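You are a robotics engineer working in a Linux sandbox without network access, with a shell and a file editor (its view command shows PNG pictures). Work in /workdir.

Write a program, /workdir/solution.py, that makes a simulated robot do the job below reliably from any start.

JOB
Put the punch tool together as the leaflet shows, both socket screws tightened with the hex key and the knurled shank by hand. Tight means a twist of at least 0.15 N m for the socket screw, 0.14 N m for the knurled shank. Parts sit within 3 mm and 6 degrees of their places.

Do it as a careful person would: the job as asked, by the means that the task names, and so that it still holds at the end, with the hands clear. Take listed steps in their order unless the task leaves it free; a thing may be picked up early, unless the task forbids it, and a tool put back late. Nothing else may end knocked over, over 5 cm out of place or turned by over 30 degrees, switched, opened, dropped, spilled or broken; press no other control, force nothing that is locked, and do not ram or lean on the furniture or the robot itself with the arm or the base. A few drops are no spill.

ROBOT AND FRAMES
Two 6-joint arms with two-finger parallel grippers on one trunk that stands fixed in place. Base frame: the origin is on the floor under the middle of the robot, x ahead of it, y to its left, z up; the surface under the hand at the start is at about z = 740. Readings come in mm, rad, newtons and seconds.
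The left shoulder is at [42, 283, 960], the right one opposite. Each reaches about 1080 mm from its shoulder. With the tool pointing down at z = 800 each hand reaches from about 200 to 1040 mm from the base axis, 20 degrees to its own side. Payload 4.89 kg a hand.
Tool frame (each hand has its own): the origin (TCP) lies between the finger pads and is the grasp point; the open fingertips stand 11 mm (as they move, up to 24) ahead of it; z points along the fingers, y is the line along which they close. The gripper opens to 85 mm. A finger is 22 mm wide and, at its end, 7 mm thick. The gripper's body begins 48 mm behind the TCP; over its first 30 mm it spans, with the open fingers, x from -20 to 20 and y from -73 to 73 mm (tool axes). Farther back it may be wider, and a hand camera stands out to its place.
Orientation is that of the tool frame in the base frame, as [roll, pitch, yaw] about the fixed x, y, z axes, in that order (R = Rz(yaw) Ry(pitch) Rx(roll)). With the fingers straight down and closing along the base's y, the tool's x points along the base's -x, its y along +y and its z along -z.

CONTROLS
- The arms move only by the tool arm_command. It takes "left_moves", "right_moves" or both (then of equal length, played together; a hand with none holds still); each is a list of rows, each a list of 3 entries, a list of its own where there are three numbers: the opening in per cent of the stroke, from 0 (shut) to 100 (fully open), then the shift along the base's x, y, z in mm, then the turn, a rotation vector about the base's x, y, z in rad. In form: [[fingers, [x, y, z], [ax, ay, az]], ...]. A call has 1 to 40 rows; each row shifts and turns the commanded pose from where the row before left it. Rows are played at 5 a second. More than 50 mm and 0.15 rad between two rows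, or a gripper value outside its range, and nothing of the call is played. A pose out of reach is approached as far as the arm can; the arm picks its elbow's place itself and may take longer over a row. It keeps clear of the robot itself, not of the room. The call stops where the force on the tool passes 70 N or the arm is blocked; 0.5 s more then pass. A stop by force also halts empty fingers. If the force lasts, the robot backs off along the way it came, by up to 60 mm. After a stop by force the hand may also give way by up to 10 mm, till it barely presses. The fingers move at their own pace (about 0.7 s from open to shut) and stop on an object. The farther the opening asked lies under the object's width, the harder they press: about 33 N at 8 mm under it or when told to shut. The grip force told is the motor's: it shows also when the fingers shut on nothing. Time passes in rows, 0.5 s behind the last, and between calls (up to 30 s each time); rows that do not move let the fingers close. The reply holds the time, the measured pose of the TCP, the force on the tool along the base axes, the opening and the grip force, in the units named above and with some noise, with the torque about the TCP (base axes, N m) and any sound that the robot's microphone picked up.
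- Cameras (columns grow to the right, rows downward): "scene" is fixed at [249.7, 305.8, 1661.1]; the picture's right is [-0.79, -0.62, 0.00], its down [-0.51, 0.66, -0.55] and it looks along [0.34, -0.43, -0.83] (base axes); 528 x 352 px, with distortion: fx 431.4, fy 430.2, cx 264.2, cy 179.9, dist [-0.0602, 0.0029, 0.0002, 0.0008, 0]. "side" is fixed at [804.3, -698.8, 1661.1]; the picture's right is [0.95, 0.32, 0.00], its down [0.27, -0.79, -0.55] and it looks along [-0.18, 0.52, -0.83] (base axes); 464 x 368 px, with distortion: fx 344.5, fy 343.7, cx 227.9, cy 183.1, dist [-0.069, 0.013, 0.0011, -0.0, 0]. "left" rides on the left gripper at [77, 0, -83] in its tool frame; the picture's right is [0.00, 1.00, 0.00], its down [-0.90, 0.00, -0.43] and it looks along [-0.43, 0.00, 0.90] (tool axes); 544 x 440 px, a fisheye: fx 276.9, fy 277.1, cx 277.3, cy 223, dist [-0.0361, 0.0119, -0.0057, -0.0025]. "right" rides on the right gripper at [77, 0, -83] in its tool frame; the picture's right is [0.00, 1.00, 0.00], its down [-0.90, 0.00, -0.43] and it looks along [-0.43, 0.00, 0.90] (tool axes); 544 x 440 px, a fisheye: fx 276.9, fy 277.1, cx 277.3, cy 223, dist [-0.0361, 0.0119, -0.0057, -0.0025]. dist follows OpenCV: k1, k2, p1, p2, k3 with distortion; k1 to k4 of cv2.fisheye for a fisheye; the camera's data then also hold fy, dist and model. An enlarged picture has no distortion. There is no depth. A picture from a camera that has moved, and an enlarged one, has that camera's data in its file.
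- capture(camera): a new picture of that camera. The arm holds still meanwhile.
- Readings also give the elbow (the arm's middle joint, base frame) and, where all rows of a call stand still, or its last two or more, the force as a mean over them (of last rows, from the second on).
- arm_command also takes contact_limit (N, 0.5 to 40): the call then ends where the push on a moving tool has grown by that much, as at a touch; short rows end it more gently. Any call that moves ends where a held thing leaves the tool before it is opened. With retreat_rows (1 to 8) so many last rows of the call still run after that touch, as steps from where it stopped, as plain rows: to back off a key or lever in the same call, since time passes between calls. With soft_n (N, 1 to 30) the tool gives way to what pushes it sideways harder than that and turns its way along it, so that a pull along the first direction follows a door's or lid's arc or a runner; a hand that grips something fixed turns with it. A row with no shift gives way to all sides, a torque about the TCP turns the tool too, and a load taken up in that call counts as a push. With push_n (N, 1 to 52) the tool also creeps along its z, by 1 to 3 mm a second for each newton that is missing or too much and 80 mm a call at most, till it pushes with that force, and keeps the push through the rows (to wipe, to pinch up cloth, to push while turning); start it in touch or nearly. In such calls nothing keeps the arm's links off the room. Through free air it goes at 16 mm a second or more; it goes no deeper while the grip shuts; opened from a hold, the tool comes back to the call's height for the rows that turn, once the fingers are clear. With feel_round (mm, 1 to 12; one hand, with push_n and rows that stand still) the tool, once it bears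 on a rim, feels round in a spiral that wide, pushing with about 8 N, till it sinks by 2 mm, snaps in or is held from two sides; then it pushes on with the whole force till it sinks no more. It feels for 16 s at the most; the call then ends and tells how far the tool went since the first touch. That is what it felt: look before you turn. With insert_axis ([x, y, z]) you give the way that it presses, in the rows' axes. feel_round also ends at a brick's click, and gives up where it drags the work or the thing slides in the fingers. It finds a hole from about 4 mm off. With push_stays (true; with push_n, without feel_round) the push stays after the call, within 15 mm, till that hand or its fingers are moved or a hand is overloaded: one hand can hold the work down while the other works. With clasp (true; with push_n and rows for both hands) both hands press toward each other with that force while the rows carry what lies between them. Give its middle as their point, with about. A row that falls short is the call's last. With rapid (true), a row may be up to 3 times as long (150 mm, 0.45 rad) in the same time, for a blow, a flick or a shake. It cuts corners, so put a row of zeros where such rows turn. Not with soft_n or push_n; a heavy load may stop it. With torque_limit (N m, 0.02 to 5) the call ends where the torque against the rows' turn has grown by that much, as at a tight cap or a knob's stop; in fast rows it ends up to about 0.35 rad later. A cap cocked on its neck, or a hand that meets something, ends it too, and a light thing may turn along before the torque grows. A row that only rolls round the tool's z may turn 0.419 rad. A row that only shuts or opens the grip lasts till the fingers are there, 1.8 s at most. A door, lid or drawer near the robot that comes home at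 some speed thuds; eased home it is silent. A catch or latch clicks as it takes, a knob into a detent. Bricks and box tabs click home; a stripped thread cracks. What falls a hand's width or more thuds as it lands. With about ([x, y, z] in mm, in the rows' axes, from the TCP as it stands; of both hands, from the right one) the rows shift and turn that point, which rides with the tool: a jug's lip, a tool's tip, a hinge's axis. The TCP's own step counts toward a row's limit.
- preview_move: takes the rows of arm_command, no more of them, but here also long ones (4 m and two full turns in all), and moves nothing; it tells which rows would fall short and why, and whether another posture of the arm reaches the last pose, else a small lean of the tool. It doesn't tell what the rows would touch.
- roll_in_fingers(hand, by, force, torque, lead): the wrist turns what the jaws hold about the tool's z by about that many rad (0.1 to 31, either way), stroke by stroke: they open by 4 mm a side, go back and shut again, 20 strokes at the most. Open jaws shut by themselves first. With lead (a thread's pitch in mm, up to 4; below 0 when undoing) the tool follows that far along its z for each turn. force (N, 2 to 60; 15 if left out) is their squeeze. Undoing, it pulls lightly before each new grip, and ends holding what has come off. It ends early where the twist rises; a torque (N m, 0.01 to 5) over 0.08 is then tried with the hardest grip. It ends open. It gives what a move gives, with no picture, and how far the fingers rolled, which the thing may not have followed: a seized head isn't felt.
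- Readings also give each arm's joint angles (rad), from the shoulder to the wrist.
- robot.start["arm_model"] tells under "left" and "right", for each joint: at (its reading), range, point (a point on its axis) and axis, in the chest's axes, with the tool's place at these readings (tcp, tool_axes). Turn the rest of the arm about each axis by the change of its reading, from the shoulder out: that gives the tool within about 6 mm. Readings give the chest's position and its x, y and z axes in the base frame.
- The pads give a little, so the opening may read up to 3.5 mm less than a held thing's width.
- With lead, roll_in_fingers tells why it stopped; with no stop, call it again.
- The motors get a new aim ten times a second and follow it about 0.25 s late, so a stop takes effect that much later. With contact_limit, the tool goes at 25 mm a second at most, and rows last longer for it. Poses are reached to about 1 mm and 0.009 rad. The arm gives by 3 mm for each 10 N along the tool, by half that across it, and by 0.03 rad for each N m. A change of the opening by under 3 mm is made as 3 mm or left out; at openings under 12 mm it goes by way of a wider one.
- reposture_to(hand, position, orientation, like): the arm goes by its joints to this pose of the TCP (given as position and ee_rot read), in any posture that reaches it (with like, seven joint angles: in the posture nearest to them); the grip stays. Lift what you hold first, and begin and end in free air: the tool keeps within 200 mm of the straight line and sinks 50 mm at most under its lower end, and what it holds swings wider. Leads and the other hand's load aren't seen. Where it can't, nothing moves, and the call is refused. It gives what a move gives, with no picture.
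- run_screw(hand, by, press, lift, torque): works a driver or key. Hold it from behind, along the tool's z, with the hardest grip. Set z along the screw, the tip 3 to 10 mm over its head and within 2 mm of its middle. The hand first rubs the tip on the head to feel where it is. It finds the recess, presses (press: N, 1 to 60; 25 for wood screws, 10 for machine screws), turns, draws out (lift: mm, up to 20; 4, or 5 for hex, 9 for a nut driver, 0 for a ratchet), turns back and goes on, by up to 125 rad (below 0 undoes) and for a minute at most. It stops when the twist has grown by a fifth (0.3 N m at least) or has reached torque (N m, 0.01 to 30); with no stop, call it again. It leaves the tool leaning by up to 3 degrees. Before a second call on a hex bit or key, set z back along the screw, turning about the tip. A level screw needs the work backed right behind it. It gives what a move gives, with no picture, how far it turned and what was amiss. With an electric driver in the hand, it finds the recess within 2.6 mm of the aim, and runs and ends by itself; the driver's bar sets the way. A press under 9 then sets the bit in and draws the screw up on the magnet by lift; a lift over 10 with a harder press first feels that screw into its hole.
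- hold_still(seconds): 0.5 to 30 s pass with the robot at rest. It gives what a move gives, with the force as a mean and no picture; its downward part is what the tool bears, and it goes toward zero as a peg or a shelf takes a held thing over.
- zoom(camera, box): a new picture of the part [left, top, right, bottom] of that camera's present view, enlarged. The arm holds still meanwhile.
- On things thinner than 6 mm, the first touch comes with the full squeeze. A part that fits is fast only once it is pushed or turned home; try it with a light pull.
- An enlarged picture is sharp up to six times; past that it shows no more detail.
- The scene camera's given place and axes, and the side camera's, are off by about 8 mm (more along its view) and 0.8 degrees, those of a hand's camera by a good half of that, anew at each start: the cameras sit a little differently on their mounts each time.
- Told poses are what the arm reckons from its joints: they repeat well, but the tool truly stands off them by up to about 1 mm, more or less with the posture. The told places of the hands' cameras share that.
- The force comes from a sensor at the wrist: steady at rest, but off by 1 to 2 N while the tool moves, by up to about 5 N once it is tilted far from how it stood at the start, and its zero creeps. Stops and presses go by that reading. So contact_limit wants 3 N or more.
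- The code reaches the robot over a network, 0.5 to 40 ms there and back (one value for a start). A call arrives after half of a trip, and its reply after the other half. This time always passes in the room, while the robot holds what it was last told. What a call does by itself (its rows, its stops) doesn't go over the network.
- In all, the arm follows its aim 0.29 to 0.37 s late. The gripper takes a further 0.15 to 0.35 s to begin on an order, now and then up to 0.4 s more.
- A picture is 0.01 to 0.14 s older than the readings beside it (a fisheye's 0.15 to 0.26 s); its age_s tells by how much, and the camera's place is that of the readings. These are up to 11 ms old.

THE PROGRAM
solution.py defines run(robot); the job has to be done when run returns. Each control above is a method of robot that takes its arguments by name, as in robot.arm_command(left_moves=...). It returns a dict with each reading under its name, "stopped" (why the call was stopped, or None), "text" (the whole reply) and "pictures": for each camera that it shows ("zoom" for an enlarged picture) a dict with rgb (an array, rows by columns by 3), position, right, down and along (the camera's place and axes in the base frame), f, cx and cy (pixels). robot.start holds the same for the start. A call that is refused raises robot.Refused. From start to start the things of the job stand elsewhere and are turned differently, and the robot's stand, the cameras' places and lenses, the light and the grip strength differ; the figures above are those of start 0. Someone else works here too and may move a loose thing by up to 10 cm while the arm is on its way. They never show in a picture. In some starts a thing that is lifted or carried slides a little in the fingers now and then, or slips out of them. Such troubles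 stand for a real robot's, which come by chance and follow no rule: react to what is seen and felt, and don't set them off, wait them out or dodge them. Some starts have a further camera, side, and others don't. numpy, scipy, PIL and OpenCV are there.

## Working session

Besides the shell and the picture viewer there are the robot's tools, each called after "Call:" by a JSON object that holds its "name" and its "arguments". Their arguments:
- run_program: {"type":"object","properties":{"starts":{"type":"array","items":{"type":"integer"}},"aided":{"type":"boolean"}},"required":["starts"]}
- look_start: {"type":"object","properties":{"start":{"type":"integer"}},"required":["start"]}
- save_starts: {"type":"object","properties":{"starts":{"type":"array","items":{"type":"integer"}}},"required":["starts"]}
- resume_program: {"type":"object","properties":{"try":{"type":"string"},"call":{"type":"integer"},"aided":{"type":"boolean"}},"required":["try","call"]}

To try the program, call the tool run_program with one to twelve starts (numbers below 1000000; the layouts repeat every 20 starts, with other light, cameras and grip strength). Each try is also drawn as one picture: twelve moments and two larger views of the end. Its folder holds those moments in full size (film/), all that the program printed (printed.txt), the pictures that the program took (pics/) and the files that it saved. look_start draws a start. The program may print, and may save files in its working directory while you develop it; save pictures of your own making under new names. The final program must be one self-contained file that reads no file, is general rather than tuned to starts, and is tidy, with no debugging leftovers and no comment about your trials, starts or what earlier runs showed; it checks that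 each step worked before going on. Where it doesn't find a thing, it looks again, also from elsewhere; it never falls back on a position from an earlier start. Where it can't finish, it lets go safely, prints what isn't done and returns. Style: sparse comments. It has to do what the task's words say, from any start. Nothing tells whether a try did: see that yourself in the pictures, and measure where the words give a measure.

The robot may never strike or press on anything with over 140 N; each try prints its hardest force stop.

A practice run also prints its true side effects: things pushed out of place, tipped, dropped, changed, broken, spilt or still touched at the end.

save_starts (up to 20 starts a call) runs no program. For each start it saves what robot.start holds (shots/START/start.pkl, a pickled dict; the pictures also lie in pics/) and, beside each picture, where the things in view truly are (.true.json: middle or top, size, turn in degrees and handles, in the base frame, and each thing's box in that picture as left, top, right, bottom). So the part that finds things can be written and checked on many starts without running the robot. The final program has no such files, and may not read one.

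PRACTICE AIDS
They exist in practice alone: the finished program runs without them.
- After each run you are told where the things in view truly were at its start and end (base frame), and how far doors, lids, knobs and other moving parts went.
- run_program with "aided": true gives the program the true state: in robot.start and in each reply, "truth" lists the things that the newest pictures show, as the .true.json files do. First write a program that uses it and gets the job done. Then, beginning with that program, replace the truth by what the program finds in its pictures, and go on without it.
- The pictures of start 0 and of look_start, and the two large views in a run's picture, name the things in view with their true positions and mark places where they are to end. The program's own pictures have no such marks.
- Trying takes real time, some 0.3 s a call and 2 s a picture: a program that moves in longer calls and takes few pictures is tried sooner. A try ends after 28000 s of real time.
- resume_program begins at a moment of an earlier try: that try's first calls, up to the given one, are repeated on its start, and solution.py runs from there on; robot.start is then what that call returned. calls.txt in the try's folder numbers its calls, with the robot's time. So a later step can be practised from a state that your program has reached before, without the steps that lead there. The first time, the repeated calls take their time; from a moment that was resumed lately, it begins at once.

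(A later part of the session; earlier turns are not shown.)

Call:
{"name": "run_program", "arguments": {"starts": [141,143,145,147,150,151,152,153,154,155,157,159]}}

```text
start 141: the program ran to its end; ended at 1584 s after 718 calls; force stops 0; side effects: none; picture: runs/029_start141/film.png
truly, at the start (base frame, mm): stripper plate middle [462.0, 169.0, 749.0], turned 39.0 degrees; punch bar middle [707.0, -332.0, 766.0], turned -89.0 degrees; head plate middle [762.0, -330.0, 769.0], turned -90.0 degrees; guide pillar middle [715.0, 290.0, 809.0], turned -90.0 degrees; dowel pin middle [665.0, 290.0, 773.0], turned -90.0 degrees; die button middle [629.0, -358.0, 752.0], turned 168.0 degrees; die spring middle [513.0, -3.0, 760.0], turned 127.0 degrees; guide bush middle [727.0, -484.0, 752.0], turned -55.0 degrees; round punch middle [779.0, 180.0, 765.0], turned 102.0 degrees; guide pillar middle [715.0, 240.0, 809.0], turned -90.0 degrees; dowel pin middle [665.0, 240.0, 773.0], turned -90.0 degrees; die button middle [750.0, -133.0, 752.0], turned -142.0 degrees; die spring middle [575.0, -215.0, 760.0], turned -53.0 degrees; guide bush middle [476.0, -264.0, 752.0], turned 63.0 degrees; round punch middle [733.0, 23.0, 765.0], turned 10.0 degrees; socket screw middle [665.0, 190.0, 771.0], turned -90.0 degrees
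truly, at the end (base frame, mm): stripper plate middle [613.0, -49.0, 777.0], turned -90.0 degrees; punch bar middle [600.0, -49.0, 819.0], turned 89.0 degrees; head plate middle [600.0, -49.0, 842.0], turned 89.0 degrees; guide pillar middle [601.0, 32.0, 800.0], turned -122.0 degrees; dowel pin middle [628.0, -97.0, 773.0], turned -121.0 degrees; die button middle [601.0, -98.0, 766.0], turned -163.0 degrees; die spring middle [601.0, 33.0, 788.0], turned 94.0 degrees; guide bush middle [599.0, -131.0, 821.0], turned -24.0 degrees; round punch middle [599.0, -97.0, 808.0], turned 56.0 degrees; guide pillar middle [600.0, -132.0, 800.0], turned 167.0 degrees; dowel pin middle [628.0, -1.0, 773.0], turned -121.0 degrees; die button middle [601.0, -1.0, 766.0], turned -112.0 degrees; die spring middle [600.0, -131.0, 788.0], turned -54.0 degrees; guide bush middle [602.0, 32.0, 821.0], turned 90.0 degrees; round punch middle [601.0, -1.0, 808.0], turned -34.0 degrees; socket screw middle [628.0, -68.0, 777.0], turned -137.0 degrees
The punch tool is put together.

start 143: the program ran to its end; ended at 1704 s after 813 calls; force stops 0; side effects: none; picture: runs/029_start143/film.png
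truly, at the start (base frame, mm): stripper plate middle [485.0, -54.0, 749.0], turned 118.0 degrees; punch bar middle [702.0, -381.0, 766.0], turned -87.0 degrees; head plate middle [762.0, -380.0, 769.0], turned -90.0 degrees; guide pillar middle [715.0, 240.0, 809.0], turned -90.0 degrees; dowel pin middle [665.0, 240.0, 773.0], turned -90.0 degrees; die button middle [507.0, -399.0, 752.0], turned -174.0 degrees; die spring middle [441.0, -321.0, 760.0], turned -25.0 degrees; guide bush middle [416.0, -432.0, 752.0], turned 86.0 degrees; round punch middle [750.0, 158.0, 765.0], turned -117.0 degrees; guide pillar middle [715.0, 190.0, 809.0], turned -90.0 degrees; dowel pin middle [665.0, 190.0, 773.0], turned -90.0 degrees; die button middle [419.0, -206.0, 752.0], turned -101.0 degrees; die spring middle [751.0, -138.0, 760.0], turned 77.0 degrees; guide bush middle [595.0, -510.0, 752.0], turned 140.0 degrees; round punch middle [732.0, 24.0, 765.0], turned -170.0 degrees; socket screw middle [717.0, 91.0, 772.0], turned -138.0 degrees
truly, at the end (base frame, mm): stripper plate middle [613.0, -101.0, 777.0], turned -90.0 degrees; punch bar middle [600.0, -101.0, 819.0], turned 90.0 degrees; head plate middle [600.0, -101.0, 842.0], turned 89.0 degrees; guide pillar middle [600.0, -18.0, 800.0], turned -124.0 degrees; dowel pin middle [628.0, -148.0, 773.0], turned -119.0 degrees; die button middle [600.0, -52.0, 767.0], turned -144.0 degrees; die spring middle [600.0, -183.0, 788.0], turned 7.0 degrees; guide bush middle [599.0, -183.0, 821.0], turned 104.0 degrees; round punch middle [600.0, -53.0, 808.0], turned -162.0 degrees; guide pillar middle [600.0, -182.0, 800.0], turned 175.0 degrees; dowel pin middle [628.0, -52.0, 773.0], turned -120.0 degrees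; die button middle [600.0, -148.0, 766.0], turned -79.0 degrees; die spring middle [600.0, -18.0, 788.0], turned 97.0 degrees; guide bush middle [600.0, -18.0, 821.0], turned 168.0 degrees; round punch middle [599.0, -149.0, 808.0], turned 146.0 degrees; socket screw middle [628.0, -118.0, 777.0], turned 134.0 degrees
Trying again: the hex key slipped out of the fingers.
Trying again: the guide bush slipped out of the fingers.
Trying again: the guide bush slipped out of the fingers.
The punch tool is put together.

start 145: the program ran to its end; ended at 1604 s after 733 calls; force stops 0; side effects: none; picture: runs/029_start145/film.png
truly, at the start (base frame, mm): stripper plate middle [303.0, 5.0, 749.0], turned -127.0 degrees; punch bar middle [648.0, -430.0, 766.0], turned -90.0 degrees; head plate middle [712.0, -430.0, 769.0], turned -90.0 degrees; guide pillar middle [665.0, 190.0, 809.0], turned -90.0 degrees; dowel pin middle [615.0, 190.0, 773.0], turned -90.0 degrees; die button middle [643.0, -133.0, 752.0], turned 94.0 degrees; die spring middle [483.0, 4.0, 760.0], turned 115.0 degrees; guide bush middle [335.0, -207.0, 752.0], turned -161.0 degrees; round punch middle [706.0, 56.0, 765.0], turned -80.0 degrees; guide pillar middle [665.0, 140.0, 809.0], turned -90.0 degrees; dowel pin middle [615.0, 140.0, 773.0], turned -90.0 degrees; die button middle [715.0, -215.0, 752.0], turned -168.0 degrees; die spring middle [401.0, -159.0, 760.0], turned 173.0 degrees; guide bush middle [493.0, -374.0, 752.0], turned -87.0 degrees; round punch middle [702.0, 26.0, 765.0], turned -105.0 degrees; socket screw middle [615.0, 90.0, 771.0], turned -90.0 degrees
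truly, at the end (base frame, mm): stripper plate middle [563.0, -151.0, 777.0], turned -90.0 degrees; punch bar middle [550.0, -151.0, 819.0], turned 89.0 degrees; head plate middle [550.0, -151.0, 842.0], turned 89.0 degrees; guide pillar middle [551.0, -68.0, 800.0], turned -124.0 degrees; die button middle [550.0, -198.0, 766.0], turned 126.0 degrees; die spring middle [550.0, -233.0, 788.0], turned 83.0 degrees; guide bush middle [549.0, -233.0, 821.0], turned -131.0 degrees; round punch middle [550.0, -199.0, 808.0], turned -154.0 degrees; guide pillar middle [549.0, -232.0, 800.0], turned 165.0 degrees; die button middle [550.0, -102.0, 766.0], turned -129.0 degrees; die spring middle [551.0, -68.0, 788.0], turned -160.0 degrees; guide bush middle [551.0, -69.0, 821.0], turned -58.0 degrees; round punch middle [551.0, -103.0, 808.0], turned -149.0 degrees; socket screw middle [578.0, -168.0, 777.0], turned -148.0 degrees; socket screw middle [578.0, -132.0, 777.0], turned 121.0 degrees; knurled shank middle [550.0, -151.0, 859.0], turned -163.0 degrees
The punch tool is put together.

start 147: the program ran to its end; ended at 1670 s after 750 calls; force stops 0; side effects: none; picture: runs/029_start147/film.png
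truly, at the start (base frame, mm): stripper plate middle [458.0, 190.0, 749.0], turned 162.0 degrees; punch bar middle [708.0, -333.0, 766.0], turned -89.0 degrees; head plate middle [762.0, -330.0, 769.0], turned -90.0 degrees; guide pillar middle [715.0, 290.0, 809.0], turned -90.0 degrees; dowel pin middle [665.0, 290.0, 773.0], turned -90.0 degrees; die button middle [435.0, -244.0, 752.0], turned 62.0 degrees; die spring middle [786.0, -128.0, 760.0], turned 32.0 degrees; guide bush middle [908.0, -326.0, 752.0], turned 8.0 degrees; round punch middle [788.0, 208.0, 765.0], turned 161.0 degrees; guide pillar middle [715.0, 240.0, 809.0], turned -90.0 degrees; dowel pin middle [665.0, 240.0, 773.0], turned -90.0 degrees; die button middle [693.0, -461.0, 752.0], turned 157.0 degrees; die spring middle [739.0, -469.0, 760.0], turned 52.0 degrees; guide bush middle [507.0, -398.0, 752.0], turned -2.0 degrees; round punch middle [809.0, 170.0, 765.0], turned 67.0 degrees; socket screw middle [623.0, 212.0, 745.0], turned 177.0 degrees
truly, at the end (base frame, mm): stripper plate middle [613.0, -50.0, 777.0], turned -90.0 degrees; punch bar middle [600.0, -51.0, 819.0], turned 89.0 degrees; head plate middle [601.0, -52.0, 842.0], turned 90.0 degrees; guide pillar middle [601.0, 31.0, 800.0], turned -124.0 degrees; dowel pin middle [628.0, -2.0, 773.0], turned -122.0 degrees; die button middle [600.0, -99.0, 766.0], turned 97.0 degrees; die spring middle [600.0, -133.0, 788.0], turned 52.0 degrees; guide bush middle [601.0, 31.0, 821.0], turned -10.0 degrees; round punch middle [600.0, -98.0, 808.0], turned 123.0 degrees; guide pillar middle [600.0, -133.0, 800.0], turned 169.0 degrees; dowel pin middle [628.0, -98.0, 773.0], turned -118.0 degrees; die button middle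 [600.0, -3.0, 766.0], turned -172.0 degrees; die spring middle [601.0, 31.0, 788.0], turned 83.0 degrees; guide bush middle [599.0, -133.0, 821.0], turned 26.0 degrees; round punch middle [601.0, -2.0, 808.0], turned 19.0 degrees; socket screw middle [628.0, -69.0, 777.0], turned 91.0 degrees
The punch tool is put together.

start 150: the program ran to its end; ended at 1698 s after 808 calls; force stops 0; side effects: none; picture: runs/029_start150/film.png
truly, at the start (base frame, mm): stripper plate middle [665.0, 360.0, 749.0], turned 133.0 degrees; punch bar middle [648.0, -380.0, 766.0], turned -90.0 degrees; head plate middle [712.0, -380.0, 769.0], turned -90.0 degrees; guide pillar middle [665.0, 240.0, 809.0], turned -90.0 degrees; dowel pin middle [615.0, 240.0, 773.0], turned -90.0 degrees; die button middle [663.0, -155.0, 752.0], turned -58.0 degrees; die spring middle [759.0, -166.0, 760.0], turned -47.0 degrees; guide bush middle [532.0, -311.0, 752.0], turned 107.0 degrees; round punch middle [702.0, 136.0, 765.0], turned 92.0 degrees; guide pillar middle [665.0, 190.0, 809.0], turned -90.0 degrees; dowel pin middle [615.0, 190.0, 773.0], turned -90.0 degrees; die button middle [576.0, -246.0, 752.0], turned 29.0 degrees; die spring middle [644.0, -76.0, 760.0], turned 80.0 degrees; guide bush middle [680.0, -217.0, 752.0], turned 56.0 degrees; round punch middle [716.0, -11.0, 765.0], turned 131.0 degrees; socket screw middle [615.0, 140.0, 771.0], turned -90.0 degrees
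truly, at the end (base frame, mm): stripper plate middle [563.0, -101.0, 777.0], turned -90.0 degrees; punch bar middle [550.0, -101.0, 819.0], turned -91.0 degrees; head plate middle [550.0, -100.0, 842.0], turned 89.0 degrees; guide pillar middle [549.0, -183.0, 800.0], turned 169.0 degrees; die button middle [551.0, -148.0, 766.0], turned -29.0 degrees; die spring middle [549.0, -183.0, 788.0], turned -17.0 degrees; guide bush middle [551.0, -19.0, 821.0], turned 136.0 degrees; round punch middle [551.0, -53.0, 808.0], turned 56.0 degrees; guide pillar middle [550.0, -19.0, 800.0], turned -124.0 degrees; die button middle [550.0, -53.0, 766.0], turned 51.0 degrees; die spring middle [550.0, -19.0, 788.0], turned 112.0 degrees; guide bush middle [548.0, -183.0, 821.0], turned 84.0 degrees; round punch middle [549.0, -149.0, 808.0], turned 77.0 degrees; socket screw middle [578.0, -82.0, 777.0], turned 146.0 degrees; knurled shank middle [550.0, -100.0, 859.0], turned -144.0 degrees; hex key middle [521.0, 288.0, 824.0], turned 0.0 degrees
Trying again: the die spring slipped out of the fingers.
The punch tool is put together.

start 151: the program ran to its end; ended at 1576 s after 727 calls; force stops 0; side effects: none; picture: runs/029_start151/film.png
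truly, at the start (base frame, mm): stripper plate middle [523.0, 243.0, 749.0], turned -136.0 degrees; punch bar middle [716.0, -330.0, 766.0], turned -90.0 degrees; head plate middle [762.0, -330.0, 769.0], turned -90.0 degrees; guide pillar middle [715.0, 290.0, 809.0], turned -90.0 degrees; dowel pin middle [665.0, 290.0, 773.0], turned -90.0 degrees; die button middle [733.0, -12.0, 752.0], turned -119.0 degrees; die spring middle [789.0, -19.0, 760.0], turned 147.0 degrees; guide bush middle [740.0, -82.0, 752.0], turned -175.0 degrees; round punch middle [754.0, 240.0, 765.0], turned 107.0 degrees; guide pillar middle [715.0, 240.0, 809.0], turned -90.0 degrees; dowel pin middle [665.0, 240.0, 773.0], turned -90.0 degrees; die button middle [538.0, -335.0, 752.0], turned -173.0 degrees; die spring middle [799.0, -174.0, 760.0], turned 21.0 degrees; guide bush middle [609.0, -350.0, 752.0], turned 154.0 degrees; round punch middle [775.0, 197.0, 765.0], turned 171.0 degrees; socket screw middle [611.0, 247.0, 745.0], turned 178.0 degrees
truly, at the end (base frame, mm): stripper plate middle [613.0, -51.0, 777.0], turned -90.0 degrees; punch bar middle [600.0, -50.0, 819.0], turned 89.0 degrees; head plate middle [600.0, -50.0, 843.0], turned -90.0 degrees; guide pillar middle [600.0, 32.0, 800.0], turned -123.0 degrees; dowel pin middle [628.0, -2.0, 773.0], turned -121.0 degrees; die button middle [600.0, -2.0, 766.0], turned -143.0 degrees; die spring middle [600.0, 32.0, 788.0], turned 118.0 degrees; guide bush middle [601.0, 32.0, 821.0], turned -145.0 degrees; round punch middle [601.0, -2.0, 809.0], turned 60.0 degrees; guide pillar middle [599.0, -132.0, 800.0], turned 168.0 degrees; die button middle [600.0, -98.0, 766.0], turned -142.0 degrees; die spring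 middle [599.0, -132.0, 788.0], turned 52.0 degrees; guide bush middle [598.0, -132.0, 821.0], turned -171.0 degrees; round punch middle [600.0, -98.0, 808.0], turned 123.0 degrees; socket screw middle [628.0, -68.0, 777.0], turned 94.0 degrees; socket screw middle [628.0, -32.0, 777.0], turned -134.0 degrees
The punch tool is put together.

start 152: the program ran to its end; ended at 1565 s after 711 calls; force stops 0; side effects: none; picture: runs/029_start152/film.png
truly, at the start (base frame, mm): stripper plate middle [521.0, -119.0, 749.0], turned -89.0 degrees; punch bar middle [698.0, -430.0, 766.0], turned -90.0 degrees; head plate middle [762.0, -430.0, 769.0], turned -90.0 degrees; guide pillar middle [715.0, 190.0, 809.0], turned -90.0 degrees; dowel pin middle [665.0, 190.0, 773.0], turned -90.0 degrees; die button middle [444.0, -219.0, 752.0], turned -157.0 degrees; die spring middle [764.0, -171.0, 760.0], turned -128.0 degrees; guide bush middle [640.0, -559.0, 752.0], turned 14.0 degrees; round punch middle [781.0, 93.0, 765.0], turned -65.0 degrees; guide pillar middle [715.0, 140.0, 809.0], turned -90.0 degrees; dowel pin middle [665.0, 140.0, 773.0], turned -90.0 degrees; die button middle [732.0, -229.0, 752.0], turned 6.0 degrees; die spring middle [433.0, -77.0, 760.0], turned -87.0 degrees; guide bush middle [421.0, -423.0, 752.0], turned -179.0 degrees; round punch middle [792.0, 45.0, 765.0], turned 63.0 degrees; socket screw middle [665.0, 90.0, 771.0], turned -90.0 degrees
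truly, at the end (base frame, mm): stripper plate middle [613.0, -150.0, 777.0], turned -90.0 degrees; punch bar middle [599.0, -150.0, 820.0], turned 89.0 degrees; head plate middle [599.0, -149.0, 843.0], turned 89.0 degrees; guide pillar middle [598.0, -232.0, 800.0], turned 166.0 degrees; dowel pin middle [628.0, -198.0, 773.0], turned -120.0 degrees; die button middle [600.0, -198.0, 766.0], turned -128.0 degrees; die spring middle [599.0, -232.0, 788.0], turned -96.0 degrees; guide bush middle [601.0, -68.0, 821.0], turned 49.0 degrees; round punch middle [599.0, -197.0, 808.0], turned -96.0 degrees; guide pillar middle [600.0, -68.0, 800.0], turned -122.0 degrees; dowel pin middle [628.0, -102.0, 773.0], turned -121.0 degrees; die button middle [600.0, -102.0, 766.0], turned 7.0 degrees; die spring middle [600.0, -68.0, 788.0], turned 54.0 degrees; guide bush middle [598.0, -232.0, 821.0], turned -149.0 degrees; round punch middle [600.0, -102.0, 809.0], turned 11.0 degrees; socket screw middle [628.0, -168.0, 777.0], turned -132.0 degrees
Trying again: the die spring slipped out of the fingers.
The punch tool is put together.

start 153: the program ran to its end; ended at 1519 s after 706 calls; force stops 0; side effects: none; picture: runs/029_start153/film.png
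truly, at the start (base frame, mm): stripper plate middle [616.0, 193.0, 749.0], turned -116.0 degrees; punch bar middle [748.0, -280.0, 766.0], turned -90.0 degrees; head plate middle [808.0, -280.0, 769.0], turned -94.0 degrees; guide pillar middle [765.0, 340.0, 809.0], turned -90.0 degrees; dowel pin middle [715.0, 340.0, 773.0], turned -90.0 degrees; die button middle [741.0, -130.0, 752.0], turned 163.0 degrees; die spring middle [516.0, -70.0, 760.0], turned 138.0 degrees; guide bush middle [659.0, -233.0, 752.0], turned 171.0 degrees; round punch middle [841.0, 229.0, 765.0], turned 59.0 degrees; guide pillar middle [765.0, 290.0, 809.0], turned -90.0 degrees; dowel pin middle [715.0, 290.0, 773.0], turned -90.0 degrees; die button middle [759.0, -424.0, 752.0], turned 66.0 degrees; die spring middle [573.0, -323.0, 760.0], turned -113.0 degrees; guide bush middle [633.0, -160.0, 752.0], turned -151.0 degrees; round punch middle [753.0, 91.0, 765.0], turned 57.0 degrees; socket screw middle [715.0, 240.0, 771.0], turned -90.0 degrees
truly, at the end (base frame, mm): stripper plate middle [663.0, -2.0, 777.0], turned -91.0 degrees; punch bar middle [650.0, -1.0, 820.0], turned -91.0 degrees; head plate middle [650.0, -1.0, 844.0], turned -91.0 degrees; guide pillar middle [648.0, -83.0, 800.0], turned 168.0 degrees; dowel pin middle [678.0, 46.0, 773.0], turned -122.0 degrees; die button middle [650.0, -49.0, 766.0], turned -174.0 degrees; die spring middle [649.0, -83.0, 788.0], turned 169.0 degrees; guide bush middle [652.0, 81.0, 821.0], turned -161.0 degrees; round punch middle [649.0, -49.0, 810.0], turned 10.0 degrees; guide pillar middle [651.0, 81.0, 800.0], turned -124.0 degrees; dowel pin middle [677.0, -49.0, 773.0], turned -122.0 degrees; die button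 middle [650.0, 47.0, 766.0], turned 97.0 degrees; die spring middle [651.0, 81.0, 789.0], turned -83.0 degrees; guide bush middle [648.0, -83.0, 821.0], turned -154.0 degrees; round punch middle [651.0, 47.0, 808.0], turned 26.0 degrees; socket screw middle [678.0, -19.0, 777.0], turned -134.0 degrees
The punch tool is put together.

start 154: the program ran to its end; ended at 1918 s after 877 calls; force stops 0; side effects: none; picture: runs/029_start154/film.png
truly, at the start (base frame, mm): stripper plate middle [466.0, 46.0, 749.0], turned 121.0 degrees; punch bar middle [698.0, -380.0, 766.0], turned -90.0 degrees; head plate middle [762.0, -380.0, 769.0], turned -90.0 degrees; guide pillar middle [715.0, 240.0, 809.0], turned -90.0 degrees; dowel pin middle [665.0, 240.0, 773.0], turned -90.0 degrees; die button middle [447.0, -399.0, 752.0], turned 145.0 degrees; die spring middle [774.0, -227.0, 760.0], turned 165.0 degrees; guide bush middle [507.0, -302.0, 752.0], turned 180.0 degrees; round punch middle [751.0, 224.0, 765.0], turned 137.0 degrees; guide pillar middle [715.0, 190.0, 809.0], turned -90.0 degrees; dowel pin middle [665.0, 190.0, 773.0], turned -90.0 degrees; die button middle [719.0, -120.0, 752.0], turned -134.0 degrees; die spring middle [691.0, -248.0, 760.0], turned 83.0 degrees; guide bush middle [596.0, -391.0, 752.0], turned -123.0 degrees; round punch middle [750.0, 104.0, 765.0], turned 31.0 degrees; socket screw middle [608.0, 189.0, 745.0], turned 56.0 degrees
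truly, at the end (base frame, mm): stripper plate middle [612.0, -100.0, 777.0], turned -90.0 degrees; punch bar middle [698.0, -380.0, 766.0], turned -90.0 degrees; head plate middle [762.0, -380.0, 769.0], turned -90.0 degrees; guide pillar middle [600.0, -182.0, 800.0], turned 165.0 degrees; dowel pin middle [628.0, -148.0, 773.0], turned -120.0 degrees; die button middle [600.0, -148.0, 766.0], turned 178.0 degrees; die spring middle [600.0, -182.0, 788.0], turned -174.0 degrees; guide bush middle [600.0, -182.0, 821.0], turned -150.0 degrees; round punch middle [751.0, 224.0, 765.0], turned 137.0 degrees; guide pillar middle [600.0, -18.0, 800.0], turned -120.0 degrees; dowel pin middle [628.0, -52.0, 773.0], turned -120.0 degrees; die button middle [600.0, -52.0, 766.0], turned -103.0 degrees; die spring middle [600.0, -19.0, 788.0], turned 176.0 degrees; guide bush middle [659.0, -383.0, 756.0], turned -62.0 degrees; round punch middle [750.0, 104.0, 765.0], turned 31.0 degrees; socket screw middle [628.0, -118.0, 777.0], turned 50.0 degrees
Trying again: the guide bush slipped out of the fingers.
Stopped: no guide bush could be found and taken. Not done: guide bush, punch bar, round punch, round punch, head plate, knurled shank.

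start 155: the program ran to its end; ended at 1542 s after 729 calls; force stops 0; side effects: none; picture: runs/029_start155/film.png
truly, at the start (base frame, mm): stripper plate middle [332.0, -79.0, 749.0], turned -21.0 degrees; punch bar middle [648.0, -430.0, 766.0], turned -90.0 degrees; head plate middle [712.0, -430.0, 769.0], turned -90.0 degrees; guide pillar middle [665.0, 190.0, 809.0], turned -90.0 degrees; dowel pin middle [615.0, 190.0, 773.0], turned -90.0 degrees; die button middle [506.0, -449.0, 752.0], turned -117.0 degrees; die spring middle [667.0, -125.0, 760.0], turned 177.0 degrees; guide bush middle [877.0, -389.0, 752.0], turned -41.0 degrees; round punch middle [741.0, 68.0, 765.0], turned -91.0 degrees; guide pillar middle [665.0, 140.0, 809.0], turned -90.0 degrees; dowel pin middle [615.0, 140.0, 773.0], turned -90.0 degrees; die button middle [705.0, -209.0, 752.0], turned -64.0 degrees; die spring middle [528.0, -500.0, 760.0], turned -78.0 degrees; guide bush middle [416.0, -561.0, 752.0], turned 103.0 degrees; round punch middle [698.0, -41.0, 765.0], turned -143.0 degrees; socket screw middle [615.0, 90.0, 771.0], turned -90.0 degrees
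truly, at the end (base frame, mm): stripper plate middle [563.0, -150.0, 777.0], turned -90.0 degrees; punch bar middle [551.0, -150.0, 819.0], turned 90.0 degrees; head plate middle [550.0, -150.0, 842.0], turned 90.0 degrees; guide pillar middle [550.0, -232.0, 800.0], turned 168.0 degrees; dowel pin middle [578.0, -198.0, 774.0], turned -121.0 degrees; die button middle [550.0, -198.0, 766.0], turned -38.0 degrees; die spring middle [550.0, -68.0, 788.0], turned -154.0 degrees; guide bush middle [551.0, -68.0, 821.0], turned -86.0 degrees; round punch middle [550.0, -102.0, 808.0], turned -138.0 degrees; guide pillar middle [550.0, -68.0, 800.0], turned -123.0 degrees; dowel pin middle [578.0, -101.0, 773.0], turned -120.0 degrees; die button middle [550.0, -102.0, 766.0], turned -38.0 degrees; die spring middle [551.0, -232.0, 788.0], turned -64.0 degrees; guide bush middle [550.0, -232.0, 821.0], turned 134.0 degrees; round punch middle [550.0, -198.0, 808.0], turned -172.0 degrees; socket screw middle [578.0, -168.0, 777.0], turned -151.0 degrees
The punch tool is put together.

start 157: the program ran to its end; ended at 1676 s after 777 calls; force stops 0; side effects: none; picture: runs/029_start157/film.png
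truly, at the start (base frame, mm): stripper plate middle [417.0, 11.0, 749.0], turned 67.0 degrees; punch bar middle [657.0, -379.0, 766.0], turned -86.0 degrees; head plate middle [712.0, -380.0, 769.0], turned -90.0 degrees; guide pillar middle [665.0, 240.0, 809.0], turned -90.0 degrees; dowel pin middle [615.0, 240.0, 773.0], turned -90.0 degrees; die button middle [466.0, -521.0, 752.0], turned 0.0 degrees; die spring middle [644.0, -223.0, 760.0], turned 147.0 degrees; guide bush middle [472.0, -380.0, 752.0], turned -136.0 degrees; round punch middle [734.0, 184.0, 765.0], turned 2.0 degrees; guide pillar middle [665.0, 190.0, 809.0], turned -90.0 degrees; dowel pin middle [615.0, 190.0, 773.0], turned -90.0 degrees; die button middle [394.0, -101.0, 752.0], turned -72.0 degrees; die spring middle [641.0, -46.0, 760.0], turned 133.0 degrees; guide bush middle [457.0, -126.0, 752.0], turned -47.0 degrees; round punch middle [695.0, 68.0, 765.0], turned -137.0 degrees; socket screw middle [584.0, 141.0, 745.0], turned -4.0 degrees
truly, at the end (base frame, mm): stripper plate middle [563.0, -100.0, 777.0], turned -90.0 degrees; punch bar middle [550.0, -100.0, 819.0], turned 90.0 degrees; head plate middle [550.0, -100.0, 842.0], turned 90.0 degrees; guide pillar middle [550.0, -182.0, 800.0], turned 167.0 degrees; dowel pin middle [578.0, -52.0, 773.0], turned -120.0 degrees; die button middle [551.0, -148.0, 766.0], turned 29.0 degrees; die spring middle [549.0, -182.0, 788.0], turned 161.0 degrees; guide bush middle [551.0, -18.0, 821.0], turned -106.0 degrees; round punch middle [550.0, -148.0, 808.0], turned -45.0 degrees; guide pillar middle [550.0, -18.0, 800.0], turned -123.0 degrees; dowel pin middle [578.0, -148.0, 773.0], turned -122.0 degrees; die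 button middle [550.0, -52.0, 766.0], turned -39.0 degrees; die spring middle [551.0, -18.0, 788.0], turned 161.0 degrees; guide bush middle [549.0, -182.0, 821.0], turned -17.0 degrees; round punch middle [551.0, -52.0, 808.0], turned 165.0 degrees; socket screw middle [578.0, -82.0, 777.0], turned -161.0 degrees
The punch tool is put together.

start 159: the program ran to its end; ended at 1616 s after 745 calls; force stops 0; side effects: none; picture: runs/029_start159/film.png
truly, at the start (base frame, mm): stripper plate middle [480.0, 41.0, 749.0], turned 115.0 degrees; punch bar middle [698.0, -330.0, 766.0], turned -90.0 degrees; head plate middle [762.0, -330.0, 769.0], turned -90.0 degrees; guide pillar middle [715.0, 290.0, 809.0], turned -90.0 degrees; dowel pin middle [665.0, 290.0, 773.0], turned -90.0 degrees; die button middle [697.0, -34.0, 752.0], turned 141.0 degrees; die spring middle [602.0, 139.0, 760.0], turned -8.0 degrees; guide bush middle [696.0, -476.0, 752.0], turned 161.0 degrees; round punch middle [784.0, 174.0, 765.0], turned -47.0 degrees; guide pillar middle [715.0, 240.0, 809.0], turned -90.0 degrees; dowel pin middle [665.0, 240.0, 773.0], turned -90.0 degrees; die button middle [622.0, -254.0, 752.0], turned 130.0 degrees; die spring middle [579.0, -347.0, 760.0], turned 117.0 degrees; guide bush middle [770.0, -128.0, 752.0], turned -83.0 degrees; round punch middle [697.0, 66.0, 746.0], turned 16.0 degrees; socket screw middle [632.0, 198.0, 745.0], turned 165.0 degrees
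truly, at the end (base frame, mm): stripper plate middle [613.0, -51.0, 777.0], turned -90.0 degrees; punch bar middle [600.0, -51.0, 819.0], turned -92.0 degrees; head plate middle [600.0, -50.0, 843.0], turned -92.0 degrees; guide pillar middle [601.0, 32.0, 800.0], turned -103.0 degrees; dowel pin middle [628.0, -99.0, 773.0], turned -119.0 degrees; die button middle [600.0, -2.0, 766.0], turned 169.0 degrees; die spring middle [599.0, -132.0, 788.0], turned -67.0 degrees; guide bush middle [602.0, 32.0, 821.0], turned -170.0 degrees; round punch middle [599.0, -99.0, 808.0], turned -92.0 degrees; guide pillar middle [598.0, -132.0, 800.0], turned 169.0 degrees; dowel pin middle [628.0, -3.0, 773.0], turned -121.0 degrees; die button middle [601.0, -98.0, 766.0], turned 160.0 degrees; die spring middle [601.0, 32.0, 788.0], turned 142.0 degrees; guide bush middle [598.0, -132.0, 821.0], turned -54.0 degrees; round punch middle [601.0, -3.0, 808.0], turned 165.0 degrees; socket screw middle [628.0, -32.0, 777.0], turned 169.0 degrees
The punch tool is put together.
```

```bash
cd /workdir && cp -r src src_bak_029; python3 digest.py 029 | cut -c1-700; python3 t28.py 029 | tail -20; grep -n -v '    \.\|search\|anchor' runs/029_start154/log.txt | tail -75 | cut -c1-230
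```

```text
start141 exam0.41shank pick0.41shank gauge0.46key | #215 screw stopped in row 3 (left hand): it sank and bears again, or is held from two sides; the comm; #215 screw TEXT the left tool went since the first touch: [-1.3, -0.5, -17.3]; #228 screw drag; #233 screw look_again0; #346 key 9str; #419 key 10str; #671 shank set_down; t1584 FINAL shank [ -7.5 1. 101. ] 0.48 knurl 39/8 cpu 182
start143 exam0.46shank pick0.41screw gauge0.42head | #236 screw set_down; #343 key 8str; #406 key 8str; #407 key stopped in row 10 (left hand): the held thing left the tool; the commanded pose is now the; #407 key TEXT heard: thud; #407 key >recover the hex key slipped out of the fingers; #409 key look_again0; #418 key missing ['hex key']; #518 spring nopick s0.07; #518 spring look_again0; #580 bush stopped in row 6 (right hand): the held thing left the tool; the commanded pose is now the; #580 bush TEXT heard: thud; #580 bush >recover the guide bush slipped out of the fingers; #582 bush fell_intoFalse; #582 bush look_again0; #603 bush stopped in row 6 (right hand): the held thing left the t
start145 exam0.43shank pick0.45shank gauge0.46key | #184 stripper nopick s0.66; #184 stripper look_again0; #197 stripper drag; #202 stripper look_again0; #262 screw set_down; #381 key 11str; #441 key 8str; #687 shank set_down; t1604 FINAL shank [ -7.7 0.1 101.5] 0.51 knurl 82/8 cpu 179
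start147 exam0.46shank pick0.47screw gauge0.46bar | #151 button nopick s0.05; #151 button look_again0; #213 stripper stopped in row 3 (left hand): it sank and bears again, or is held from two sides; the comm; #213 stripper TEXT the left tool went since the first touch: [2.0, 2.8, -19.4]; #234 screw set_down; #278 screw slid2.0/0.077/s0.48; #376 key 10str; #444 key 9str; #635 punch stopped in row 3 (left hand): it sank and bears again, or is held from two sides; the comm; #635 punch TEXT the left tool went since the first touch: [2.8, -0.5, -4.2]; #704 shank set_down; t1670 FINAL shank [ -7.2 -1. 101.6] 0.48 knurl 52/6 cpu 174
start150 exam0.45shank pick0.51screw gauge0.44pin | #253 screw slid3.6/0.064/s0.45; #340 key 8str; #403 key 8str; #489 spring stopped in row 9 (right hand): the held thing left the tool; the commanded pose is now the; #489 spring >recover the die spring slipped out of the fingers; #496 spring fell_intoFalse; #496 spring look_again0; #510 spring drag; #516 spring look_again0; #537 spring set_down; #693 punch TEXT the left tool went since the first touch: [0.5, 0.8, -4.0]; #717 shank exam0.0; #717 shank look_again0; #744 shank exam0.0; #744 shank look_again1; t1697 FINAL shank [ -7.9 -0. 101.8] 0.47 knurl 56/11 cpu 186
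start151 exam0.48screw pick0.45shank gauge0.42pin | #206 screw set_down; #239 screw drag; #245 screw look_again0; #353 key 8str; #427 key 10str; #682 shank set_down; t1575 FINAL shank [ -8. 0.9 101.8] 0.49 knurl 54/9 cpu 179
start152 exam0.46shank pick0.43shank gauge0.48bar | #311 key 8str; #374 key 8str; #440 spring stopped in row 1 (left hand): the held thing left the tool; the commanded pose is now the ; #440 spring >recover the die spring slipped out of the fingers; #442 spring fell_intoFalse; #442 spring look_again0; #662 shank nopick s0.03; #662 shank look_again0; t1564 FINAL shank [ -8.6 1.1 102. ] 0.48 knurl 70/11 cpu 171
start153 exam0.41shank pick0.43shank gauge0.44bar | #345 key 10str; #409 key 8str; #608 punch press1.64; t1518 FINAL shank [ -8.1 -0.7 102.4] 0.47 knurl 47/8 cpu 163
start154 exam0.5screw pick0.48screw gauge0.44pin | #217 screw slid2.3/0.088/s0.52; #229 screw lower2:20.07>20.08; #232 screw slid1.5/0.062/s0.49; #237 screw lower3:20.08>6.24; #255 screw set_down; #360 key 8str; #421 key 8str; #543 bush stopped in row 5 (right hand): the held thing left the tool; the commanded pose is now the; #543 bush TEXT heard: thud; #543 bush >recover the guide bush slipped out of the fingers; #545 bush fell_intoFalse; #545 bush look_again0; #558 bush exam0.22; #558 bush look_again1; #595 bush exam0.24; #595 bush look_again2; #632 bush exam0.24; #632 bush look_again3; #669 bush exam0.24; #669 bush look_again4; #701 bush missing ['guide bush']; #701 bush look_again5; #73
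start155 exam0.45shank pick0.43screw gauge0.44spring | #224 screw nopick s0.57; #224 screw look_again0; #245 screw set_down; #347 key 8str; #408 key 8str; #468 spring nopick s0.04; #468 spring look_again0; t1541 FINAL shank [ -7.7 0.7 101.4] 0.47 knurl 50/7 cpu 165
start157 exam0.4shank pick0.44screw gauge0.46pin | #206 screw set_down; #240 screw drag; #245 screw look_again0; #364 key 10str; #437 key 10str; #518 spring exam0.03; #518 spring look_again0; #732 shank set_down; t1676 FINAL shank [ -7.7 0. 100.9] 0.48 knurl 34/6 cpu 185
start159 exam0.45shank pick0.44screw gauge0.46pin | #200 screw drag; #205 screw look_again0; #225 screw set_down; #264 screw set_down; #383 key 11str; #444 key 8str; #652 punch set_down; t1616 FINAL shank [ -7.5 0.2 101.7] 0.49 knurl 95/10 cpu 199
212 hit 0.9386792452830188
x -40..:0/0 -15..:0/0 -12..:0/0 -9..:0/0 -6..:0/0 -3..:0/0 0..:27/29 5..:156/164 10..:15/18 15..:0/0 20..:1/1
zx -1..:0/0 -0.18..:1/1 -0.14..:8/8 -0.1..:171/184 -0.06..:19/19 -0.03..:0/0 0..:0/0 0.02..:0/0 0.04..:0/0 0.06..:0/0 0.08..:0/0
|zy| 0..:166/179 0.02..:23/23 0.04..:4/4 0.06..:3/3 0.08..:1/1 0.1..:1/1 0.14..:1/1
seen -30..:0/0 -3..:0/0 0..:0/0 2..:0/0 4..:0/0 6..:0/0 10..:51/56 20..:148/156
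misses 0..:189/200 1..:8/10 2..:2/2 3..:0/0 4..:0/0 6..:0/0 8..:0/0
miss depth (array([0, 2, 4, 1, 1, 0, 1, 3, 1]), array([-5. , -1. ,  0. ,  0.5,  1. ,  1.5,  2. ,  2.5,  3.5, 50. ]))
miss Fz (array([3, 2, 4, 4, 0]), array([-5,  1,  2,  3,  4, 10])) hit Fz [18 18 37 91 35]
685: 995 #489 >fit <die spring [599.3 -18.  768. ] z[0. 0. 1.]> 87
690:1004 #495    guess <die spring [ 690.2 -248.8  739.8] z[0.002 0.01  1.   ]> True 0.70
691:1004 #495 examine <die spring [ 691.1 -247.7  740.2] z[-0.003  0.001  1.   ]> 0.70
692:1004 #495 plan_grasp right <die spring [ 691.1 -247.7  740.2] z[-0.003  0.001  1.   ]> = ([ 691.  -247.6  787.9] z[ 0.003 -0.001 -1.   ], 25, 14)
700:1016 #502 pick right <die spring [ 691.1 -247.7  740.2] z[-0.003  0.001  1.   ]> [ 691.  -247.6  787.9] z[ 0.003 -0.001 -1.   ] 25 14 = True
705:1021 #505 gauge <die spring [ 0.3 -0.4 48.2] z[-0.015  0.007 -1.   ]>
708:1029 #507 lower right [599.2 -18.6 816. ] z[ 0.009  0.009 -1.   ] 0.00 = -0.22
711:1031 #509 insert right [599.3 -18.  768. ] z[0. 0. 1.] 87 = -0.22
712:1031 #509 fit = None
713:1031 #509 >fit <guide bush [ 599.5 -182.   809. ] z[0. 0. 1.]> 46
718:1042 #515    guess <guide bush [ 505.6 -302.5  738.7] z[ 0.01  -0.014  1.   ]> True 0.66
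719:1042 #515 examine <guide bush [ 506.3 -301.6  740.1] z[-0.001  0.002  1.   ]> 0.66
720:1042 #515 plan_grasp right <guide bush [ 506.3 -301.6  740.1] z[-0.001  0.002  1.   ]> = ([ 506.2 -301.5  773. ] z[ 0.001 -0.002 -1.   ], 22, 14)
728:1056 #522 pick right <guide bush [ 506.3 -301.6  740.1] z[-0.001  0.002  1.   ]> [ 506.2 -301.5  773. ] z[ 0.001 -0.002 -1.   ] 22 14 = True
733:1059 #525 gauge <guide bush [-0.2 -0.6 33.4] z[-0.005  0.007 -1.   ]>
736:1065 #527 lower right [ 599.2 -182.   842.1] z[-0.002  0.003 -1.   ] 0.00 = -0.31
739:1068 #529 insert right [ 599.5 -182.   809. ] z[0. 0. 1.] 46 = -0.31
740:1068 #529 fit = None
741:1068 #529 >fit <guide bush [599.3 -18.  809. ] z[0. 0. 1.]> 46
746:1077 #535    guess <guide bush [ 595.2 -391.6  739. ] z[0.019 0.    1.   ]> True 0.67
747:1077 #535 examine <guide bush [ 595.6 -390.8  740.2] z[0.    0.002 1.   ]> 0.67
748:1077 #535 plan_grasp right <guide bush [ 595.6 -390.8  740.2] z[0.    0.002 1.   ]> = ([ 595.6 -390.7  773.1] z[-0.    -0.002 -1.   ], 22, 14)
756:1091 #542 pick right <guide bush [ 595.6 -390.8  740.2] z[0.    0.002 1.   ]> [ 595.6 -390.7  773.1] z[-0.    -0.002 -1.   ] 22 14 = True
758:1093 #543     TEXT heard: thud
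759:1093 #543 !insert the guide bush slipped out of the fingers
760:1093 #543 >recover the guide bush slipped out of the fingers
763:1098 #545 recover = None
764:1098 #545 fell_into left <guide bush [599.3 -18.  809. ] z[0. 0. 1.]> 46 = False
765:1098 #545 >look_again 0
771:1116 #554 spotted <guide bush [ 652.  -381.3  739.1] z[-0.029  0.003  1.   ]> missing []
772:1116 #554 look_again = None
775:1133 #558    guess <guide bush [ 652.  -381.3  739.1] z[-0.029  0.003  1.   ]> False 0.22 0.34 0.34
776:1133 #558 examine <guide bush [ 660.2 -381.1  740.9] z[-0.023  0.016  1.   ]> 0.22
777:1133 #558 >look_again 1
794:1190 #590 spotted <guide bush [ 657.2 -371.1  751.2] z[ 0.312 -0.945  0.099]> missing []
795:1190 #590 look_again = None
799:1214 #595    guess <guide bush [ 657.2 -371.1  751.2] z[ 0.312 -0.945  0.099]> False 0.24 0.39 0.36
800:1214 #595 examine <guide bush [ 659.9 -371.   749. ] z[ 0.254 -0.936  0.245]> 0.24
801:1214 #595 >look_again 2
818:1271 #627 spotted <knurled shank [ 415.4 -271.4  752.4] z[-0.956  0.291  0.025]> missing []
819:1271 #627 look_again = None
823:1312 #632    guess <guide bush [ 670.5 -381.3  752.2] z[ 0.009 -0.037  0.999]> False 0.24 0.37 0.34
824:1312 #632 examine <guide bush [ 667.9 -380.3  775.4] z[ 0.046  0.011 -0.999]> 0.24
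825:1312 #632 >look_again 3
842:1369 #664 spotted <guide bush [ 663.3 -382.3  763.2] z[-0.035  0.005 -0.999]> <knurled shank [ 414.8 -271.3  751.8] z[-0.959  0.277  0.059]> missing []
843:1369 #664 look_again = None
847:1408 #669    guess <guide bush [ 663.3 -382.3  763.2] z[-0.035  0.005 -0.999]> False 0.24 0.32 0.31
848:1408 #669 examine <guide bush [ 661.4 -381.7  738.3] z[ 0.004 -0.024  1.   ]> 0.24
849:1408 #669 >look_again 4
866:1468 #701 spotted <knurled shank [ 415.  -270.8  752.1] z[-0.957  0.284  0.062]> missing ['guide bush']
867:1468 #701 look_again = None
868:1468 #701 >look_again 5
885:1548 #733 spotted <knurled shank [ 415.6 -270.5  752.8] z[-0.966  0.259  0.015]> missing ['guide bush']
886:1548 #733 look_again = None
887:1548 #733 >look_again 6
904:1624 #765 spotted <knurled shank [ 415.1 -270.9  752.1] z[-0.962  0.268  0.044]> missing ['guide bush']
905:1624 #765 look_again = None
906:1624 #765 >look_again 7
923:1698 #797 spotted <knurled shank [ 415.  -270.9  752.4] z[-0.957  0.284  0.059]> <guide bush [ 766.6 -460.6  782. ] z[-0.864  0.01  -0.503]> missing []
924:1698 #797 look_again = None
928:1731 #802    guess <guide bush [ 766.6 -460.6  782. ] z[-0.864  0.01  -0.503]> False 0.24 0.27 0.26
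929:1731 #802 examine <guide bush [ 774.3 -459.5  781.3] z[-0.922 -0.    -0.388]> 0.24
930:1731 #802 >look_again 8
947:1791 #834 spotted <knurled shank [ 415.4 -270.5  752.4] z[-0.963  0.271  0.013]> missing ['guide bush']
948:1791 #834 look_again = None
949:1791 #834 >look_again 9
966:1867 #866 spotted <knurled shank [ 415.4 -271.5  752. ] z[-0.959  0.282  0.038]> <guide bush [563.  325.4 761.8] z[ 0.106 -0.994  0.027]> missing []
967:1867 #866 look_again = None
971:1898 #871    guess <guide bush [563.  325.4 761.8] z[ 0.106 -0.994  0.027]> False 0.27 0.27 0.28
972:1898 #871 examine <guide bush [567.8 299.5 760.9] z[ 0.021  0.993 -0.115]> 0.27
973:1898 #871 >park left
975:1906 #872 park = None
976:1906 #872 >park right
978:1910 #873 park = None
981:1917 #877 FINAL base [ 607.4 -100.   740. ] cpu 409
```

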